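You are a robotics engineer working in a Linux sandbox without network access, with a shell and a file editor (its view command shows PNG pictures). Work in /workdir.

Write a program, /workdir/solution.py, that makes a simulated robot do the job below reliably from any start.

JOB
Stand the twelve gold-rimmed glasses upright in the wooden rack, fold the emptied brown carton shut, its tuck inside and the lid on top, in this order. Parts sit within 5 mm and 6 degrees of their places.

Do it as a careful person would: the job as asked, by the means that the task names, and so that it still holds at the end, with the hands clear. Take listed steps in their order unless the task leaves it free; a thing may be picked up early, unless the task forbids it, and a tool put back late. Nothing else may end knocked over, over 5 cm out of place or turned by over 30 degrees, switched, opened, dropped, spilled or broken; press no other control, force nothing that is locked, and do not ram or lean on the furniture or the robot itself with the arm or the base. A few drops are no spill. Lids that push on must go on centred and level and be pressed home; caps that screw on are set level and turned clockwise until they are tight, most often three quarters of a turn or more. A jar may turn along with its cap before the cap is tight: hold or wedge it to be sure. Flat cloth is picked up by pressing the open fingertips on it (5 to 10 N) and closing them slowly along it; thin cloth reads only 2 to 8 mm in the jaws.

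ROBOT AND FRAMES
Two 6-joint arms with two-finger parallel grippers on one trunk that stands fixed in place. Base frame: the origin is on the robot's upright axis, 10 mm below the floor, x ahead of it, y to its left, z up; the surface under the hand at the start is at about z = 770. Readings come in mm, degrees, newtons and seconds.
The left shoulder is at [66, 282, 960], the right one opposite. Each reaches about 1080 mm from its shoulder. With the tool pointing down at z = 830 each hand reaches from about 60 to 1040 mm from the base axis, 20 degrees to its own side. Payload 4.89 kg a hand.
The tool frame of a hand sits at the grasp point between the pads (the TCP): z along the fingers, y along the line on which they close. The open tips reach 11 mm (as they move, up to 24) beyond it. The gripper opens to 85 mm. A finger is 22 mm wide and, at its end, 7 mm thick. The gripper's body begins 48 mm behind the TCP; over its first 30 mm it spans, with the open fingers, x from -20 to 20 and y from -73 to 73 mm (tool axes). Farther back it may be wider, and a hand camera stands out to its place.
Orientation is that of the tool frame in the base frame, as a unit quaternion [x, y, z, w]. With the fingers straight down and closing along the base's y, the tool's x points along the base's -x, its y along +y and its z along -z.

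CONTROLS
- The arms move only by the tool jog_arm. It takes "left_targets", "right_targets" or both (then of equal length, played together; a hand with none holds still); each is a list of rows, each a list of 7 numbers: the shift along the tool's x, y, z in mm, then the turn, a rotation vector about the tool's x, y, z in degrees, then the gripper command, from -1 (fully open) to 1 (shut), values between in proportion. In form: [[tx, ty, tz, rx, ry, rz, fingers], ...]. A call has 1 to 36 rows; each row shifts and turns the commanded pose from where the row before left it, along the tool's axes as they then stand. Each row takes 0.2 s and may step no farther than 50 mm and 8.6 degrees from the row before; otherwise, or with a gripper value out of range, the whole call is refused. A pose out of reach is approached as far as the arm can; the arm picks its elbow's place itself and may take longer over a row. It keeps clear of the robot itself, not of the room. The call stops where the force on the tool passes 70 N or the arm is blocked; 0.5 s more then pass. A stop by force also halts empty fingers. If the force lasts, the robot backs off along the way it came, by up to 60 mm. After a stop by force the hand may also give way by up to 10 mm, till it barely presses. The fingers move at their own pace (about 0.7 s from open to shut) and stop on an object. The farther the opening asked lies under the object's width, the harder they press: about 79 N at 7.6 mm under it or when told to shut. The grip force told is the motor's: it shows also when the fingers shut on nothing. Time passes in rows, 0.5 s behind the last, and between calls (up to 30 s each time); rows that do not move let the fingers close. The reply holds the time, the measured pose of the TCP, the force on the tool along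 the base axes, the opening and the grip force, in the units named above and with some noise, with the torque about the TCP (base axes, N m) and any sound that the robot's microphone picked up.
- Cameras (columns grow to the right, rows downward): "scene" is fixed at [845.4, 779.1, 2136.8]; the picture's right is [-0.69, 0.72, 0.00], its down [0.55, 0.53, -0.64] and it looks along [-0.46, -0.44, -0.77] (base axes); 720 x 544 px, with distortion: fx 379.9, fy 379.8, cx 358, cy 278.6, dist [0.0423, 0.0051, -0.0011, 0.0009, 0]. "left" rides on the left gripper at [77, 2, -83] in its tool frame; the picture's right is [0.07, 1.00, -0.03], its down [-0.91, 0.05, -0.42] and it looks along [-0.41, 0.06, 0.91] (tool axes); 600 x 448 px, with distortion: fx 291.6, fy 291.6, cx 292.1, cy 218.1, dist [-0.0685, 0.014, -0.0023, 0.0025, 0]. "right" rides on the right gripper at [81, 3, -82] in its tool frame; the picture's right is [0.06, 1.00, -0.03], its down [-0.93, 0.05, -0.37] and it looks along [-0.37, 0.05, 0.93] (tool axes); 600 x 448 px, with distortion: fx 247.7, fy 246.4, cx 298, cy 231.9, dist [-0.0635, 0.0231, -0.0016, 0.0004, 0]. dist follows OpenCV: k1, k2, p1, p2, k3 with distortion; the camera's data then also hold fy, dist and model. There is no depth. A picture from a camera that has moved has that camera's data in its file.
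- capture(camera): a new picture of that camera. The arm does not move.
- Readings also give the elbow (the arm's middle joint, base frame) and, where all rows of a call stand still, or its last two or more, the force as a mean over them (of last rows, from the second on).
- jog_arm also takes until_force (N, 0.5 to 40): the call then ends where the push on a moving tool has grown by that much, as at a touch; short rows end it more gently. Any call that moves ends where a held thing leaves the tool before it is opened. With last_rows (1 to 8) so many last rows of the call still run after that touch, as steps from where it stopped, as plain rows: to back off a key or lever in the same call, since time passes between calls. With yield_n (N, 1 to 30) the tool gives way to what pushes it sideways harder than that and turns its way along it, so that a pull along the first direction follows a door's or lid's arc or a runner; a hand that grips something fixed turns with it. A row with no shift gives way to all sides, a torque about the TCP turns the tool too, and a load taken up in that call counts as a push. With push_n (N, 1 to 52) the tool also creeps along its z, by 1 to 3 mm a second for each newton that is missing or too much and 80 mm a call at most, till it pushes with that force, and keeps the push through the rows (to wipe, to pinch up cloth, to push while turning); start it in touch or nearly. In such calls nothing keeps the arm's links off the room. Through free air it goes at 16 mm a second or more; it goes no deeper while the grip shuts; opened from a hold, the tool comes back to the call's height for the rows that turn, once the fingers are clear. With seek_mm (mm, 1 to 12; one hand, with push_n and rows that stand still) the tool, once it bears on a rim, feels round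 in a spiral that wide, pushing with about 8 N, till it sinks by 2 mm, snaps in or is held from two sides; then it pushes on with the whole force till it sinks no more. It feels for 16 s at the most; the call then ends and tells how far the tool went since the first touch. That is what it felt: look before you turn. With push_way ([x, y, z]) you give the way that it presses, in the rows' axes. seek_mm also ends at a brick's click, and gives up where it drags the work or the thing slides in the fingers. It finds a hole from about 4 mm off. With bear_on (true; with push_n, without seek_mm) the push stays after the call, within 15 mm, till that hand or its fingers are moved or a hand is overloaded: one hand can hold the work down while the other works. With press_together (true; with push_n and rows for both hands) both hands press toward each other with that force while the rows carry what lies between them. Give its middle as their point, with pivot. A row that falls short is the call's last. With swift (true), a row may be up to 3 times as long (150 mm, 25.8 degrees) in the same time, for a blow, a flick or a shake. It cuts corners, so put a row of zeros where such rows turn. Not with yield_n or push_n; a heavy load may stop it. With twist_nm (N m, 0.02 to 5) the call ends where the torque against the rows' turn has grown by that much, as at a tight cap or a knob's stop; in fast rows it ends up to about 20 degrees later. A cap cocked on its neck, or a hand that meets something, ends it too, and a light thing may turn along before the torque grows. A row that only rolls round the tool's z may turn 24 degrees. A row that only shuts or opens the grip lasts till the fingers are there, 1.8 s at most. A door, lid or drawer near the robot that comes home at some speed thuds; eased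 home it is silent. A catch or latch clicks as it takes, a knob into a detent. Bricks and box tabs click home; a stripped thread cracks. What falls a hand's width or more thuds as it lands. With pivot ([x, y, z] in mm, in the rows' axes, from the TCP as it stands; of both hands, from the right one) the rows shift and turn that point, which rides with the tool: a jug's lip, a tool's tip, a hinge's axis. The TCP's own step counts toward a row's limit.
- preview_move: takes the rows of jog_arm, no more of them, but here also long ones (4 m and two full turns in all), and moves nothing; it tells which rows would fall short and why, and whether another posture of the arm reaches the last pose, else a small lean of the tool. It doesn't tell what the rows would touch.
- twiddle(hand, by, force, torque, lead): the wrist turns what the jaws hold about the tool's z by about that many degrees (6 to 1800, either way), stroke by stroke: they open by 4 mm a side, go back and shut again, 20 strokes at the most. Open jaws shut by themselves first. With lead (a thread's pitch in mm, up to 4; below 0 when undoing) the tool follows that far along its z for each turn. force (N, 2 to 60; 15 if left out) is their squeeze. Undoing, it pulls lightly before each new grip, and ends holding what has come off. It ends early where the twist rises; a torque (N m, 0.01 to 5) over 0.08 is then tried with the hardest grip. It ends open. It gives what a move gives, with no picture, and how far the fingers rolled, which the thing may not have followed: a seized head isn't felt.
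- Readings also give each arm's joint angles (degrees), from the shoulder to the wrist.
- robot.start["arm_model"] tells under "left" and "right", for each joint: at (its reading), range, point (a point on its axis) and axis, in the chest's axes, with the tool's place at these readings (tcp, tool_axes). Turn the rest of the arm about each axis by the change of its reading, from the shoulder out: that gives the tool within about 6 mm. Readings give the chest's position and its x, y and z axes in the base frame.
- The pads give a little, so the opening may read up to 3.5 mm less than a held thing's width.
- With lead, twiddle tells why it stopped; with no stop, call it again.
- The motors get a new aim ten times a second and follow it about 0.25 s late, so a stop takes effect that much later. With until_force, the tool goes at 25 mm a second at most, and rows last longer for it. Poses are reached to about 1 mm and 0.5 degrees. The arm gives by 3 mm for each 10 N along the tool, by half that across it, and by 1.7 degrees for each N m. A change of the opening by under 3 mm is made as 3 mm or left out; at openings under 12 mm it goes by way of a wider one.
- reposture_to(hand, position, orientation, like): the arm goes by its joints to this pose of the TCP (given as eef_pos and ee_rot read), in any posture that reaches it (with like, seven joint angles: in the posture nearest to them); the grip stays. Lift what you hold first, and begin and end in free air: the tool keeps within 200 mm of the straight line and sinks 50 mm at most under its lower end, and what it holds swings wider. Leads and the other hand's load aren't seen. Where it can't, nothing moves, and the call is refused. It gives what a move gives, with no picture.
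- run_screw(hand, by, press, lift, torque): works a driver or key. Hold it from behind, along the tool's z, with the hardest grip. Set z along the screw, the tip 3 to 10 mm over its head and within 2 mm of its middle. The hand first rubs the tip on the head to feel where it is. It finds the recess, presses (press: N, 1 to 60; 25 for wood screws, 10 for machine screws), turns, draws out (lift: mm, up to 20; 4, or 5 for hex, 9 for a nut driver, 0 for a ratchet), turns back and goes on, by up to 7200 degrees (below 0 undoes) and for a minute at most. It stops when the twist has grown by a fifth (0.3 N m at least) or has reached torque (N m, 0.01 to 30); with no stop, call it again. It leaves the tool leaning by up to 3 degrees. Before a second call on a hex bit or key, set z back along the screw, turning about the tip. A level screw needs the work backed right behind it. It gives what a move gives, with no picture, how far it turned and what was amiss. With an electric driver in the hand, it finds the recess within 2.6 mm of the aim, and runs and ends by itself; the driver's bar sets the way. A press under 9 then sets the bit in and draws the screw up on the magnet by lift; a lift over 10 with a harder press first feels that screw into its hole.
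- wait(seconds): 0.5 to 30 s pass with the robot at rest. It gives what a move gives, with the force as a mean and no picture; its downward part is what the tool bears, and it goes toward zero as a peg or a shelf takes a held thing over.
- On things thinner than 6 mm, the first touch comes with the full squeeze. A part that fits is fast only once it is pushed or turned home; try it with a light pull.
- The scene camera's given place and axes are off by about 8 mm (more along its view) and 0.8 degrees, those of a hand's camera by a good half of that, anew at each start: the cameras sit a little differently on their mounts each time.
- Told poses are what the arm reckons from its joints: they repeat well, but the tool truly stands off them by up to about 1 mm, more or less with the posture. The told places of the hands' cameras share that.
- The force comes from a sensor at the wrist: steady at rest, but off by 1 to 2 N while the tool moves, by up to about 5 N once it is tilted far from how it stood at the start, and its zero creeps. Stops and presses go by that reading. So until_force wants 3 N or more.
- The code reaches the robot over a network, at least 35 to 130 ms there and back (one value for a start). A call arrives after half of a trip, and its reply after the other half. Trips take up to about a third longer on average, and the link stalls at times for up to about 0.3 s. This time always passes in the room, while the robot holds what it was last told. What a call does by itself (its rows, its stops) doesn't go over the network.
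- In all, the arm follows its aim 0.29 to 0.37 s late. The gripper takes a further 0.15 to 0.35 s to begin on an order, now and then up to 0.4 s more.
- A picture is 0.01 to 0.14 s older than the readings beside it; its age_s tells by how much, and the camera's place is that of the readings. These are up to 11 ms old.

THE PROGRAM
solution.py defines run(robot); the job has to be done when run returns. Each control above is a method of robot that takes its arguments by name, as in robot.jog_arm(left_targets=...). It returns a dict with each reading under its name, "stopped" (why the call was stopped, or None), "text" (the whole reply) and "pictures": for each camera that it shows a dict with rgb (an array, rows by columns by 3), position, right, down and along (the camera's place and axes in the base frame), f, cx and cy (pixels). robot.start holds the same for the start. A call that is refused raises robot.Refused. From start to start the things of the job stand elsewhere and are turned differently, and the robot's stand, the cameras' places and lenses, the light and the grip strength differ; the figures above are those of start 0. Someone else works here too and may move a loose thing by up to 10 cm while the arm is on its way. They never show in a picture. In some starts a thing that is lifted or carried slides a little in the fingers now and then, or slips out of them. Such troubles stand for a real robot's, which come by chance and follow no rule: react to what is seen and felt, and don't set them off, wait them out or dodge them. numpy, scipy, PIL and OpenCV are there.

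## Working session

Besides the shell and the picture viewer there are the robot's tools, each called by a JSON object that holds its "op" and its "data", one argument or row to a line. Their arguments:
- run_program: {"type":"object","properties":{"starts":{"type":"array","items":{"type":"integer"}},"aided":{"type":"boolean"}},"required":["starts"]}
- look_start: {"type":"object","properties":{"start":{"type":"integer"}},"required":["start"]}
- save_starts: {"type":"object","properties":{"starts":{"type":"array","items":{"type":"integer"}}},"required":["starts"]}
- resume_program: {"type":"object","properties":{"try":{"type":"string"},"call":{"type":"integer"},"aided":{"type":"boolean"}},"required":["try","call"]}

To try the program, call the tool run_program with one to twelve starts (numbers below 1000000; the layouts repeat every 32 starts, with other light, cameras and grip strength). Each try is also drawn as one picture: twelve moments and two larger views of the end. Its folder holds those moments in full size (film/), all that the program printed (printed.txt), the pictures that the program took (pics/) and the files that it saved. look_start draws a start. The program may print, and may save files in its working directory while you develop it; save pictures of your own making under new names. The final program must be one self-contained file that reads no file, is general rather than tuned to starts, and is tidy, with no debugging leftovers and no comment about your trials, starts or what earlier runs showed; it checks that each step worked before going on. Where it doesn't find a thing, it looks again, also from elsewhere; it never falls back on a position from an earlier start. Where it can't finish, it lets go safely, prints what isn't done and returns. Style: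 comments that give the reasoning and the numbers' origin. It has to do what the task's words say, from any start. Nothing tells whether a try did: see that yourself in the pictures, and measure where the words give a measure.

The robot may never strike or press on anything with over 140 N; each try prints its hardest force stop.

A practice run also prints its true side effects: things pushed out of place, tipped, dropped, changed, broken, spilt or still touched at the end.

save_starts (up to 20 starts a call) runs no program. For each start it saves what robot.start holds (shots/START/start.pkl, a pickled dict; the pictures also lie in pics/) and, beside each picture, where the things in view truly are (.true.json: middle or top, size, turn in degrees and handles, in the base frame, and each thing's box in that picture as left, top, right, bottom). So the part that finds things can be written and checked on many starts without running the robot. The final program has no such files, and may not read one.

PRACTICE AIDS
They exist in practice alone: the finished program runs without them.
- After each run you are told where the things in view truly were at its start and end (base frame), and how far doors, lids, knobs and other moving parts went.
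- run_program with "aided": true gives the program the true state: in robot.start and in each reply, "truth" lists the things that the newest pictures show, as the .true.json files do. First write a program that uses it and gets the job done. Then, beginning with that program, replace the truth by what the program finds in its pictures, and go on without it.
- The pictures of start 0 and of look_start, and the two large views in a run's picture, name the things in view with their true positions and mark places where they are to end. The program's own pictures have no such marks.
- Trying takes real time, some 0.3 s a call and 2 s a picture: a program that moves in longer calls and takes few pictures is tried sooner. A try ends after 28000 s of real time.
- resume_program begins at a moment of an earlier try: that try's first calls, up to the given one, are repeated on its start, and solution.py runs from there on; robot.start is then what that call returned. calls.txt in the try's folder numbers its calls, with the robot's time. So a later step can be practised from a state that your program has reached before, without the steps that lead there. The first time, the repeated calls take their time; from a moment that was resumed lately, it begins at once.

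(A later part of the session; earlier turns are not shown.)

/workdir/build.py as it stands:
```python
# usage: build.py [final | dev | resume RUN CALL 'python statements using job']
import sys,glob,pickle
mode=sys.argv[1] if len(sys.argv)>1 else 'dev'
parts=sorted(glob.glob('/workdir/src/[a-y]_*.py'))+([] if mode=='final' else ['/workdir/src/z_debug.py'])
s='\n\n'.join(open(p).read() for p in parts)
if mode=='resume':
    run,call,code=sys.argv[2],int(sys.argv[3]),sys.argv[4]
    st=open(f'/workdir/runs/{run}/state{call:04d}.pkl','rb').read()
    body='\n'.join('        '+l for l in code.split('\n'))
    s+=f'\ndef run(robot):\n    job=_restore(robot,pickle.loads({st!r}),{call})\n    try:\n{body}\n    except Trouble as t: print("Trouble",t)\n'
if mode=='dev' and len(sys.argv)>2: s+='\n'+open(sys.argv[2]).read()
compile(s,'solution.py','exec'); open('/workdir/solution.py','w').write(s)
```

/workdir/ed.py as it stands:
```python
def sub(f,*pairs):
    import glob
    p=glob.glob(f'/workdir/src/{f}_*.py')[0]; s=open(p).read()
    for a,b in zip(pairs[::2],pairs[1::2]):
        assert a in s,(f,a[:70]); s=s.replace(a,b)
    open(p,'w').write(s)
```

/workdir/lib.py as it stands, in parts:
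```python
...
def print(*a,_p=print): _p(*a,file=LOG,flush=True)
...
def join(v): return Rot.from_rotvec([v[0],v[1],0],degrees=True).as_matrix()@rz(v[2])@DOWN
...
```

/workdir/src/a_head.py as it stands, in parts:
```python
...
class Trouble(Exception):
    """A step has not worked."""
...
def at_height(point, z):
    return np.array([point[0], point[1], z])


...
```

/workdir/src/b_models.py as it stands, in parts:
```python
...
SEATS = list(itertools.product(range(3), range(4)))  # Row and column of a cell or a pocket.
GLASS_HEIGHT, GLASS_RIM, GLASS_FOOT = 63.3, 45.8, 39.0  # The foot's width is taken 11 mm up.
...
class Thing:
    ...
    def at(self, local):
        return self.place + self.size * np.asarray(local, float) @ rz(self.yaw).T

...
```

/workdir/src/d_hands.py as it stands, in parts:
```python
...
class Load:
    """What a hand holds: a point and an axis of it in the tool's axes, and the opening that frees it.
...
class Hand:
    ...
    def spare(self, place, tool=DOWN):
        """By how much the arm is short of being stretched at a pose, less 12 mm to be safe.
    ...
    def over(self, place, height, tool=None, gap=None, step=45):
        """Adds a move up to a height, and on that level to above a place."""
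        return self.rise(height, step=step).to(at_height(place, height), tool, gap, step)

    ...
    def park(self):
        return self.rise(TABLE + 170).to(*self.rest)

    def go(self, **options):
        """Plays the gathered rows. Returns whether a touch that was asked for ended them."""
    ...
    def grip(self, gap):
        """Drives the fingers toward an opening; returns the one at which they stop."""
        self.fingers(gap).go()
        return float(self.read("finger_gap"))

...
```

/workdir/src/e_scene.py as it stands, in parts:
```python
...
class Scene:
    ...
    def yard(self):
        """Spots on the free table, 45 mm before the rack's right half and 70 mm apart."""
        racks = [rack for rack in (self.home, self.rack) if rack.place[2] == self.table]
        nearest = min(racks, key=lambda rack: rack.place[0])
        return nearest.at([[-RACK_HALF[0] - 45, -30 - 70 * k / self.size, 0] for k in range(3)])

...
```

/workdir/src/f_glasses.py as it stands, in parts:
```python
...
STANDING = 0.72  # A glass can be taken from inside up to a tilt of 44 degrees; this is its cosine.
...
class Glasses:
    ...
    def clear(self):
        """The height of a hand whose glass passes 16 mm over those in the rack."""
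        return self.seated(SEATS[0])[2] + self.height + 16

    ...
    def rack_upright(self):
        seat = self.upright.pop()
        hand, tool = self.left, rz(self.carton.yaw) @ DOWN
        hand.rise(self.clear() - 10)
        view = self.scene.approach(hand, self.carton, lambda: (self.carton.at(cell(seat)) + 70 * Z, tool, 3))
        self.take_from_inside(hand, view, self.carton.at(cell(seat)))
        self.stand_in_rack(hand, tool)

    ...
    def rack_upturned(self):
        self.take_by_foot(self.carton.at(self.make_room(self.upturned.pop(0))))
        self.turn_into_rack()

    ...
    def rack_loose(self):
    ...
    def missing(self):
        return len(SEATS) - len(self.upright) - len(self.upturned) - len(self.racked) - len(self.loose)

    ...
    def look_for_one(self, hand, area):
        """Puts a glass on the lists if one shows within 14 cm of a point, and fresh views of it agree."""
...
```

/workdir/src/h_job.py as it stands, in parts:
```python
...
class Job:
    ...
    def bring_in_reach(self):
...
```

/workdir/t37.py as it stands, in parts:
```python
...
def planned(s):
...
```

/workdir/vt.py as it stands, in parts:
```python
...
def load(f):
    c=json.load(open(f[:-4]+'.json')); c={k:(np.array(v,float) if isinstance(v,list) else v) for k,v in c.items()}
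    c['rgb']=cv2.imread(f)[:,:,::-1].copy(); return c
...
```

```bash
cd /workdir && cat src/c_vision.py
```

```text
# -------------------------------------------------------------------------------------- seeing

PLAIN = 0.65  # A rim scores above this; card, wood and a glass's foot stay below.
LIKE = 0.55  # A glass's outline scores above this in eight views; chance edges stay below.


class View:
    """A hand camera's picture, with the pose and opening of that hand."""

    def __init__(self, picture, mount, place, tool, gap):
        self.picture, self.mount, self.place, self.tool, self.gap = picture, mount, place, tool, gap
        self.rgb = rgb = picture["rgb"].astype(np.float32)
        # Differences of logarithms don't depend on the light. Board and card hold more blue than
        # the stained table. Gold has less blue to its green than they have, and less red than the table.
        self.pale = np.log(rgb @ np.float32([0, 0.4, 0.6]) + 10)
        self.gold = np.log(cv2.GaussianBlur(rgb, None, 0.7) + 8) @ np.float32([[-0.1, -1.8], [1, 1.8], [-0.9, 0]])

    def frame(self):
        """The camera's place and axes, put right by the mount's shift and turn."""
        told = np.column_stack([self.picture[k] for k in ("right", "down", "along")])
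        return self.picture["position"] + told @ self.mount[:3], told @ turn(self.mount[3:])

    def project(self, points):
        eye, axes = self.frame()
        lens = self.picture
        ray = (points - eye) @ axes
        x, y = np.moveaxis(np.clip(ray[..., :2] / np.maximum(ray[..., 2:], 1), -1.6, 1.6), -1, 0)
        k1, k2, p1, p2, k3 = lens["dist"]
        r = x * x + y * y
        radial = 1 + r * (k1 + r * (k2 + r * k3))
        column = lens["f"] * (x * radial + 2 * p1 * x * y + p2 * (r + 2 * x * x)) + lens["cx"]
        row = lens["fy"] * (y * radial + 2 * p2 * x * y + p1 * (r + 2 * y * y)) + lens["cy"]
        return np.stack([column, row], -1)

    def sample(self, image, points):
        return pick(image, self.project(points).reshape(len(points), -1, 2)).reshape(points.shape[:-1])

    def sees(self, points):
        """Which points lie in the picture and not behind this hand's fingers."""
        pixels = self.project(points)
        eye, axes = self.frame()
        seen = np.all((pixels > 5) & (pixels < np.array(self.pale.shape[::-1]) - 6), -1)
        seen &= unit(points - eye) @ axes[:, 2] > 0.55
        a, b = (eye - self.place) @ self.tool, (points - self.place) @ self.tool
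        for x in (-12, 0, 12):  # Three slices of the 22 mm fingers, whose links spread 35 mm back.
            t = (a[0] - x) / np.maximum(a[0] - b[..., 0], 1e-6)
            side = np.abs(a[1] + t * (b[..., 1] - a[1])) - self.gap / 2
            back = tip(self.gap) - a[2] - t * (b[..., 2] - a[2])
            spread = 0.7 * np.maximum(back - 35, 0)
            seen &= ~((t < 1) & (back > -3) & (side > -3 - spread) & (side < 17 + spread))
        return seen


def pick(image, pixels):
    return cv2.remap(image, pixels.astype(np.float32), None, cv2.INTER_LINEAR, borderMode=cv2.BORDER_REPLICATE)


def solve(residuals, guess):
    """Least squares that pay little heed to residuals well over 0.7 pixels."""
    return guess + least_squares(lambda step: residuals(guess + step), np.zeros(len(guess)),
                                 loss="cauchy", f_scale=0.7, ftol=1e-5).x


def search(view, kind, middle, span, yaws, sizes):
    """The best fit of an outline within span of a point, by correlation on a top view."""
    pitch = 1.6  # About one pixel from 45 cm.
    count = cv2.getOptimalDFTSize(int(2 * span / pitch))
    steps = (np.arange(count) - count // 2) * pitch
    grid = middle + steps[:, None, None] * X + steps[:, None] * Y + np.mean(sizes) * kind.top * Z
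    gx, gy = np.gradient(cv2.GaussianBlur(view.sample(view.pale, grid), None, 0.8))
    if kind.ridged:  # A ridge has no sense, so its direction is counted twice round.
        (xx, xy), (_, yy) = np.gradient(gx), np.gradient(gy)
        field = (yy - xx - 2j * xy) * (xx + yy < 0)
    else:
        field = gx + 1j * gy
    field = field * view.sees(grid) / (np.abs(field) + 0.04)  # Direction counts, strength hardly.
    soften = np.exp(-2 * (np.pi * 0.8 * np.fft.fftfreq(count)) ** 2)
    spectrum = fft.fft2(field.astype(np.complex64)) * np.outer(soften, soften).astype(np.float32)
    best, found = -np.inf, None
    for size, yaw in itertools.product(sizes, yaws):
        i, j = np.round(size * kind.points @ rz(yaw).T[:, :2] / pitch).astype(int).T
        pattern = np.zeros((count, count), np.complex64)
        pattern[i, j] = (kind.normals @ rz(yaw).T @ [1, 1j, 0]) ** (2 if kind.ridged else 1)
        score = fft.ifft2(spectrum * fft.fft2(pattern).conj()).real
        peak = np.unravel_index(score.argmax(), score.shape)
        if score[peak] > best:
            best, found = score[peak], kind(at_height(grid[peak], middle[2]), yaw, size)
    return found


def match(view, thing, reach):
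    """The outline points with an edge within reach: their numbers, its pixels and its normals."""
    points, normals = thing.edges()
    offsets = np.arange(-reach - 4, reach + 4.01, 0.25)
    strips = (points[:, None, None] + offsets[:, None, None] * normals[:, None, None]
              + np.array([-1.5, 0, 1.5])[:, None] * np.cross(Z, normals)[:, None, None])
    profile = gaussian_filter1d(view.sample(view.pale, strips).mean(2), 3, axis=1)

    def shifted(mm):
        return np.roll(profile, -int(4 * mm), 1)[:, 16:-16]

    if thing.ridged:
        strength = shifted(0) - (shifted(-2.5) + shifted(2.5)) / 2
    else:  # In logarithms a blurred step would seem to lie toward its dark side.
        profile = np.exp(profile - profile.mean(1, keepdims=True))
        strength = shifted(1) - shifted(-1)
    peak = strength.argmax(1)
    clear = (strength.max(1) > 0.05) & (peak > 0) & (peak < strength.shape[1] - 1)
    found = np.flatnonzero(view.sees(points) & clear)
    hits = points[found] + offsets[16 + peak[found], None] * normals[found]
    pixels = view.project(hits)
    along = unit(view.project(hits + np.cross(Z, normals[found])) - pixels)
    return found, pixels, along[:, ::-1] * [1, -1]


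def misfit(view, thing, matched):
    found, pixels, across = matched
    return np.sum((view.project(thing.at(thing.points[found])) - pixels) * across, 1)


def agreement(view, thing, part=True, reach=1.5):
    """The share of the outline in view, or of a part of it, that the picture bears out."""
    seen = view.sees(thing.edges()[0]) & part
    return seen[match(view, thing, reach)[0]].sum() / max(seen.sum(), 10)


def refine(view, thing, free_size=False):
    """Fits a thing's place and turn to the edges near it; returns how well it then agrees."""
    for reach in (4, 2.5, 1.5):
        matched = match(view, thing, reach)
        if len(matched[0]) < 30:
            return 0.0

        def residuals(v):
            thing.place[:2], thing.yaw = v[:2], v[2]
            if free_size:
                thing.size = v[3] / 100
            return misfit(view, thing, matched)

        residuals(solve(residuals, [*thing.place[:2], thing.yaw, 100 * thing.size][:3 + free_size]))
    return agreement(view, thing)


def adjust(sightings, rack, carton, mounts):
    """Fits both things, the table's height and the cameras' mounts to many views at once.

    Returns the median misfit in pixels. The mounts are told to about 5 mm and 0.6 degrees.
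    """
    def residuals(v):
        rack.place[:2], rack.yaw, carton.place[:2], carton.yaw = v[:2], v[2], v[3:5], v[5]
        rack.place[2] = carton.place[2] = v[6]
        rack.size = carton.size = v[7] / 100
        mounts[0][:], mounts[1][:] = v[8:14], v[14:]
        return np.concatenate([misfit(*s) for s in sightings] + [v[8:] / np.tile([5, 5, 8, 0.6, 0.6, 0.6], 2)])

    v = np.r_[rack.place[:2], rack.yaw, carton.place[:2], carton.yaw, rack.place[2], 100 * rack.size,
              mounts[0], mounts[1]]
    for _ in range(3):
        v = solve(residuals, v)
        error = np.median(np.abs(residuals(v)))
        sightings = [(view, thing, match(view, thing, 2)) for view, thing, _ in sightings]
    return error


def rim_pixels(view, centre, axis, size):
    """Where the middle of a rim's gold band shows, its normals there, and which parts are in view."""
    circle = around(48, axis)
    facing = circle @ unit(view.frame()[0] - centre)  # The band shows deeper outside than inside.
    pixels = view.project(centre + size * (22.15 * circle - (1.5 + 0.4 * facing[:, None]) * axis))
    along = unit(np.roll(pixels, 1, 0) - np.roll(pixels, -1, 0))
    return pixels, along[:, ::-1] * [1, -1], view.sees(centre + 22 * size * circle)


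def find_rim(view, centre, size, spread, axis=Z, held=False):
    """A gold rim within spread of a point: its middle, its axis, and how plain it is (up to 1).

    A glass that stands can only shift on its ground; one that is held may be off by some 5 mm and
    8 degrees every way.
    """
    if view.sees(centre + 22 * size * around(48, axis)).sum() < 12:
        return centre, axis, 0.0
    eye, axes = view.frame()
    play = np.diag([5.0, 5, 5, 8, 8, 8]) if held else 10 * np.eye(2, 6)
    per_mm = view.picture["f"] / ((centre - eye) @ axes[:, 2])
    gold = cv2.GaussianBlur(view.gold, None, 0.6 * per_mm)

    def contrast(pixels, across):
        """How much more golden a ring is than both its sides; the first index runs round it."""
        a, b = (gaussian_filter1d(pick(gold, pixels) - pick(gold, pixels + mm * per_mm * across),
                                  1.5, axis=0, mode="wrap").max(-1) for mm in (-3.5, 3.5))
        return 0.9 * np.minimum(a, b) + 0.1 * np.maximum(a, b)

    def ring(v):
        v = v @ play
        return rim_pixels(view, centre + v[:3], turn(v[3:]) @ axis, size)

    def plainness(pixels, across, seen):
        return seen @ np.clip(contrast(pixels, across[:, None]) / 0.15, -1, 1) / max(seen.sum(), 12)

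    v = np.zeros(len(play))
    pixels, across, seen = ring(v)
    shifts = np.mgrid[-spread:spread + 1, -spread:spread + 1].reshape(2, -1).T
    shifts = shifts[np.linalg.norm(shifts, axis=1) <= spread] @ (axes.T if held else np.eye(3))[:2]
    moved = pixels[:, None] + view.project(centre + shifts) - view.project(centre)
    centre = centre + shifts[plainness(moved, across, seen).argmax()]
    for reach in (3, 2):
        pixels, across, seen = ring(v)
        offsets = np.arange(-reach, reach + 0.1, 0.2) * per_mm
        strength = contrast(pixels[:, None] + offsets[:, None] * across[:, None], across[:, None])
        hits = pixels + offsets[strength.argmax(1), None] * across
        weight = seen * np.clip(strength.max(1) / 0.1, 0, 1) / per_mm * 1.5
        v = solve(lambda v: np.r_[weight * np.sum((ring(v)[0] - hits) * across, 1), 0.7 * v], v)
    pixels, across, seen = ring(v)
    v = v @ play
    return centre + v[:3], turn(v[3:]) @ axis, plainness(pixels[:, None], across, seen)[0]


def cues(view, rims):
    """Three directions for each pixel, as complex numbers: of any edge, of a gold line, and of a step to bluer.

    Gold holds less blue than all else, and clear glass adds some to card and wood. Steps of 3 % count
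    in full. Edges and lines have no sense, so they are counted twice round. Known rims are left out.
    """
    down, right = np.gradient(np.log(cv2.GaussianBlur(view.rgb, None, 0.8) + 50), axis=(0, 1))
    edge = np.sum((down - 1j * right) ** 2, 2) / (np.sum(down**2 + right**2, 2) + 0.01**2)
    y, x = np.gradient(np.log(cv2.GaussianBlur(view.rgb, None, 1.2) + 8) @ np.float32([0, -1, 1]))
    (yy, xy), (_, xx) = np.gradient(y), np.gradient(x)
    golden = cv2.polylines(np.uint8(xx + yy > 0), np.int32(view.project(rims).round()), True, 0, 6)
    line, step = (f * np.abs(f) / (np.abs(f) ** 2 + 0.014**2) for f in ((yy - xx - 2j * xy) * golden, y - 1j * x))
    return np.dstack([edge, line, step]).astype(np.complex64).view(np.float32)


def likeness(fields, poses, size):
    """How well the cues of some views follow a glass's outline, for rows of its middle and axis."""
    middles, axes = poses[:, :3], poses[:, 3:]
    support, weights = [], []
    for view, field in fields:
        across = unit(np.cross(axes, middles - view.frame()[0]))
        frames = size * np.stack([across, np.cross(axes, across), axes], 1)
        pixels = view.project(middles[:, None] + GLASS_POINTS @ frames)
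        along = (view.project(middles[:, None] + (GLASS_POINTS + GLASS_STROKES) @ frames) - pixels) @ [1, 1j]
        back = along.conj() / (np.abs(along) + 1e-9)
        edge, line, step = np.moveaxis(pick(field, pixels).view(np.complex64) * GLASS_CUES, -1, 0)
        fit = ((edge + line) * back + step) * back
        support.append(fit.real - 0.7 * np.abs(fit.imag))
        weights.append(np.abs(along) * view.sees(middles)[:, None] + 1e-6)
    seen = np.mean(np.sum(weights, 2) > 1, 0)
    return np.average(support, (0, 2), weights) * np.minimum(seen / 0.75, 1)


def find_glass(views, grounds, others, size, guesses):
    """The likeliest glass on any of some points, clear of the other glasses' poses: its pose and likeness.

    Poses some 15 degrees apart are tried on the blurred cues of the last four views. The best of them,
    and the guesses given, are then improved on all views by ever smaller steps in all directions.
    """
    rims = np.array([pose[:3] + size * (30 * pose[3:] + 22 * around(24, pose[3:])) for pose in others])
    coarse, fine = ([(view, cv2.GaussianBlur(cues(view, rims), None, blur)) for view in views] for blur in (2.2, 1))

    def rate(poses, fields):
        sunk = poses[:, 2] < grounds[:, 2].min() + size * (16 + 11 * np.abs(poses[:, 5]))
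        return likeness(fields, poses, size) - sunk - (cdist(poses[:, :3], others[:, :3]).min(1) < 36 * size)

    axes = [rz(heading) @ ry(tilt) @ Z for tilt, headings in (
        (0, [0]), (180, [0]), (25, range(0, 360, 45)), (60, range(0, 360, 20)), (90, range(0, 180, 12)))
        for heading in headings]
    batches = [np.hstack(np.broadcast_arrays(grounds + size * (20.6 + 11 * abs(axis[2])) * Z, axis)) for axis in axes]
    poses = np.vstack(batches)[np.argsort(-np.concatenate([rate(batch, coarse[-4:]) for batch in batches]))]
    for _ in range(16):
        guesses = guesses + [poses[0], poses[0] * np.repeat([1, -1], 3)]  # Blurred, rim and foot look alike.
        poses = poses[(cdist(poses[:, :3], poses[:1, :3])[:, 0] > 15) | (np.abs(poses[:, 3:] @ poses[0, 3:]) < 0.8)]
    steps = np.random.default_rng(0).normal(size=(16, 100, 6)) * np.repeat([1, 0.035], 3)
    results = []
    for best in guesses:
        for mm, step in zip(np.geomspace(5, 0.3, 16), steps):
            tries = np.vstack([best, best + mm * step])
            tries[:, 3:] = unit(tries[:, 3:])
            scores = rate(tries, coarse if mm > 2 else fine)
            best = tries[scores.argmax()]
        results.append((best, scores.max()))
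    return max(results, key=lambda result: result[1])
```

```bash
cd /workdir && cat > /tmp/e.py <<'EOF'
from ed import sub
sub('f',
'''        hold = tool @ load.point
        hand.over(spot - hold,''',
'''        hold = tool @ load.point
        if (tool @ load.axis)[2] < STANDING:  # The left hand is to take it next, even if it rolls by 35 mm.
            spot = max((spot - mm * X for mm in range(0, 130, 10)),
                       key=lambda nearer: min(self.left.spare(at_height(nearer, self.clear())), 50))
        hand.over(spot - hold,''',
'''        hand.grip(GLASS_FOOT * self.size - 5)
        hand.load = Load(hand, rim, axis, free)''',
'''        hand.grip(GLASS_FOOT * self.size - 8)
        hand.load = Load(hand, rim, axis, free)''',
'''            self.look_for_one(self.left, middle + shift)
            return''',
'''            self.look_for_one(self.left, middle + shift)
            self.left.park().go()
            return''',
'''self.left.spare(middle + 130 * Z) > 15''','''self.left.spare(at_height(middle, self.clear())) > 15''')
sub('h',
'''        while len(glasses.racked) < len(SEATS):
            if glasses.missing():
                raise Trouble("a glass was not found")
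            if glasses.loose:
                glasses.rack_loose()
                continue
            self.bring_in_reach()
            if glasses.upright:
                glasses.rack_upright()
            else:
                glasses.rack_upturned()
''',
'''        for _ in range(len(SEATS) - len(glasses.racked) + 5):  # A stray glass may have to be shifted first.
            if glasses.missing():
                raise Trouble("a glass was not found")
            if len(glasses.racked) == len(SEATS):
                return
            if glasses.loose:
                glasses.rack_loose()
                continue
            self.bring_in_reach()
            if glasses.upright:
                glasses.rack_upright()
            else:
                glasses.rack_upturned()
        raise Trouble("a glass could not be got hold of")
''')
EOF
PYTHONPATH=. python3 /tmp/e.py; cat t46.py | head -40; python3 - <<'EOF'
import json,glob
for s in (0,1,2):
    f=sorted(glob.glob(f'/workdir/shots/{s}/pics/*scene*.true.json'))[0]
    for t in json.load(open(f)):
        if 'shot' not in t['name']: print(s,{k:v for k,v in t.items() if k!='box'})
EOF
```

```text
from t37 import *
for s in range(32):
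    j,C0,T=planned(s); C=j.scene.carton; p,t=j.folder.behind_lid(WIDE_OPEN); p=p+10*rz(C.yaw)@X; clear=C.at(200*Z)[2]+30
    print(s,C.place[:2],'spare low %.0f +100 %.0f high %.0f high-40 %.0f'%(j.left.spare(p,t),j.left.spare(p+100*Z,t),j.left.spare(at_height(p,clear),t),j.left.spare(at_height(p-40*rz(C.yaw)@X,clear),t)), 'old u %.0f'%C0.local(p)[0])Traceback (most recent call last):
  File "<stdin>", line 5, in <module>
TypeError: string indices must be integers, not 'str'
```

```bash
cd /workdir && cat t37.py; python3 - <<'EOF'
import json,glob
for s in (0,):
    f=sorted(glob.glob(f'/workdir/shots/{s}/pics/*scene*.true.json'))[0]
    d=json.load(open(f)); print(d.keys())
    for k,v in d.items():
        if isinstance(v,list):
            for t in v:
                if 'shot' not in t['name']: print({k:v for k,v in t.items() if k!='box'})
        else: print(k,v)
EOF
```

```text
import glob,pickle,json
for f in sorted(glob.glob('/workdir/src/[a-h]_*.py')): exec(open(f).read())
np.set_printoptions(precision=0,suppress=True,linewidth=200)
class R: pass
class Stop(Exception): pass
def planned(s):
    T={}
    for c in ['scene','left','right']:
        for t in json.load(open(f'/workdir/shots/{s}/pics/000_{c}.true.json'))['things']: T[t['name']]=t
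    c=T['brown carton']; r=T['wooden glass rack']; sc=r['size'][0]/255; z0=r['foot_top_z'][0]
    R.start=pickle.load(open(f'shots/{s}/start.pkl','rb')); j=Job(Link(R)); S=j.scene
    S.rack,S.carton,S.size,S.table=Rack([*r['centre'][:2],z0],r['yaw']%180-90,sc),Carton([*c['centre'][:2],z0],c['yaw']%180-90,sc),sc,z0
    C0=copy.deepcopy(S.carton)
    Scene.survey=lambda s:None; Glasses.sort=lambda g:g.upright.extend(SEATS[1::2]); j.find(); S.rack.place=S.home.place
    Folder.pinch=lambda f:None
    def pull(f,shift): f.carton.place=f.carton.place+shift; raise Stop
    Folder.pull=pull
    try: j.fold()
    except Stop: pass
    return j,C0,T
if __name__=='__main__':
  for s in range(32):
    j,C0,T=planned(s); C=j.scene.carton; p,t=j.folder.behind_lid(WIDE_OPEN); q,t2=j.folder.propping(RAISED,12)
    if s==0: print(list(T))
    b=q+rz(C.yaw)@(45*ray(RAISED)-40*Y)
    print(s,C0.place[:2],round(C0.yaw),'->',C.place[:2],round(C.yaw),'lid pt in old',C0.local(p)[:2],'wrist',b-255*t2[:,2])
dict_keys(['time_s', 'things'])
time_s 0.0
{'name': 'wooden glass rack', 'centre': [694.0, -105.0, 778.0], 'size': [255.0, 193.0, 18.0], 'yaw': -74.0, 'tilt': 0, 'foot_top_z': [769.0, 787.0]}
{'name': 'brown carton', 'centre': [796.0, 162.0, 802.0], 'size': [207.0, 164.0, 65.0], 'yaw': -93.0, 'tilt': 0, 'foot_top_z': [769.0, 835.0]}
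{'name': 'kitchen scale tare button', 'centre': [664.0, 374.0, 789.0], 'handles': [[664.0, 374.0, 790.0]], 'moves': 'slides', 'axis': [0.0, 0.0, -1.0], 'now': -0.0, 'shut_open': [0.0, 2.0]}
{'name': 'brown carton slotted tuck', 'centre': [604.0, 172.0, 782.0], 'moves': 'turns', 'axis': [0.05, 1.0, 0.0], 'pivot': [597.0, 173.0, 774.0], 'now': 40.0, 'shut_open': [0.0, 80.0]}
```

View /workdir/start0/pics/000_scene.png

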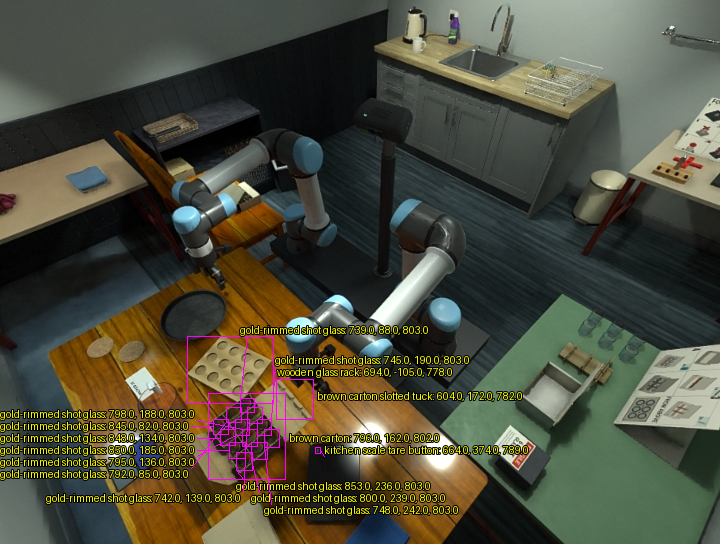

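```bash
cd /workdir && cat > t47.py <<'EOF'
from t37 import *
out=[]
for s in range(32):
    j,C0,T=planned(s); g=j.glasses; spot=j.scene.yard()[0]
    new=max((spot - mm * X for mm in range(0, 130, 10)), key=lambda n: min(j.left.spare(at_height(n, g.clear())), 50))
    out.append(f"{s}:{spot[:2]}-{spot[0]-new[0]:.0f}")
print(' '.join(out))
EOF
python3 t47.py; python3 build.py dev; awk 'length>120{print FILENAME": "FNR}' src/[a-h]*.py
```

```text
0:[ 566. -173.]-0 1:[602. -69.]-0 2:[ 582. -103.]-0 3:[ 514. -195.]-0 4:[596. -33.]-0 5:[ 541. -149.]-0 6:[577. -97.]-0 7:[ 511. -109.]-0 8:[ 605. -109.]-0 9:[ 455. -151.]-0 10:[605. -59.]-0 11:[ 577. -104.]-0 12:[554. -77.]-0 13:[ 571. -141.]-0 14:[ 596. -176.]-0 15:[ 577. -125.]-0 16:[593. -88.]-0 17:[ 573. -164.]-0 18:[ 636. -212.]-30 19:[ 627. -214.]-20 20:[ 524. -159.]-0 21:[ 557. -101.]-0 22:[ 594. -170.]-0 23:[ 624. -153.]-0 24:[614. -90.]-0 25:[ 595. -105.]-0 26:[520. -49.]-0 27:[ 560. -229.]-0 28:[ 559. -167.]-0 29:[601. -90.]-0 30:[647. -68.]-0 31:[531. -68.]-0
src/h_job.py: 213
```

```bash
cd /workdir && cat > /tmp/e.py <<'EOF'
from ed import sub
sub('h',
'''        for area in (last, scene.yard()[0], scene.carton.at(-40 * X), scene.home.at(-60 * Y), scene.carton.at(-260 * X)):
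''',
'''        areas = last, scene.yard()[0], scene.carton.at(-40 * X), scene.home.at(-60 * Y), scene.carton.at(-260 * X)
        for area in areas:
''')
EOF
PYTHONPATH=. python3 /tmp/e.py; python3 build.py dev; df -h /workdir | tail -1
```

```text
/dev/vda        252G  6.4G   75G   8% /
```

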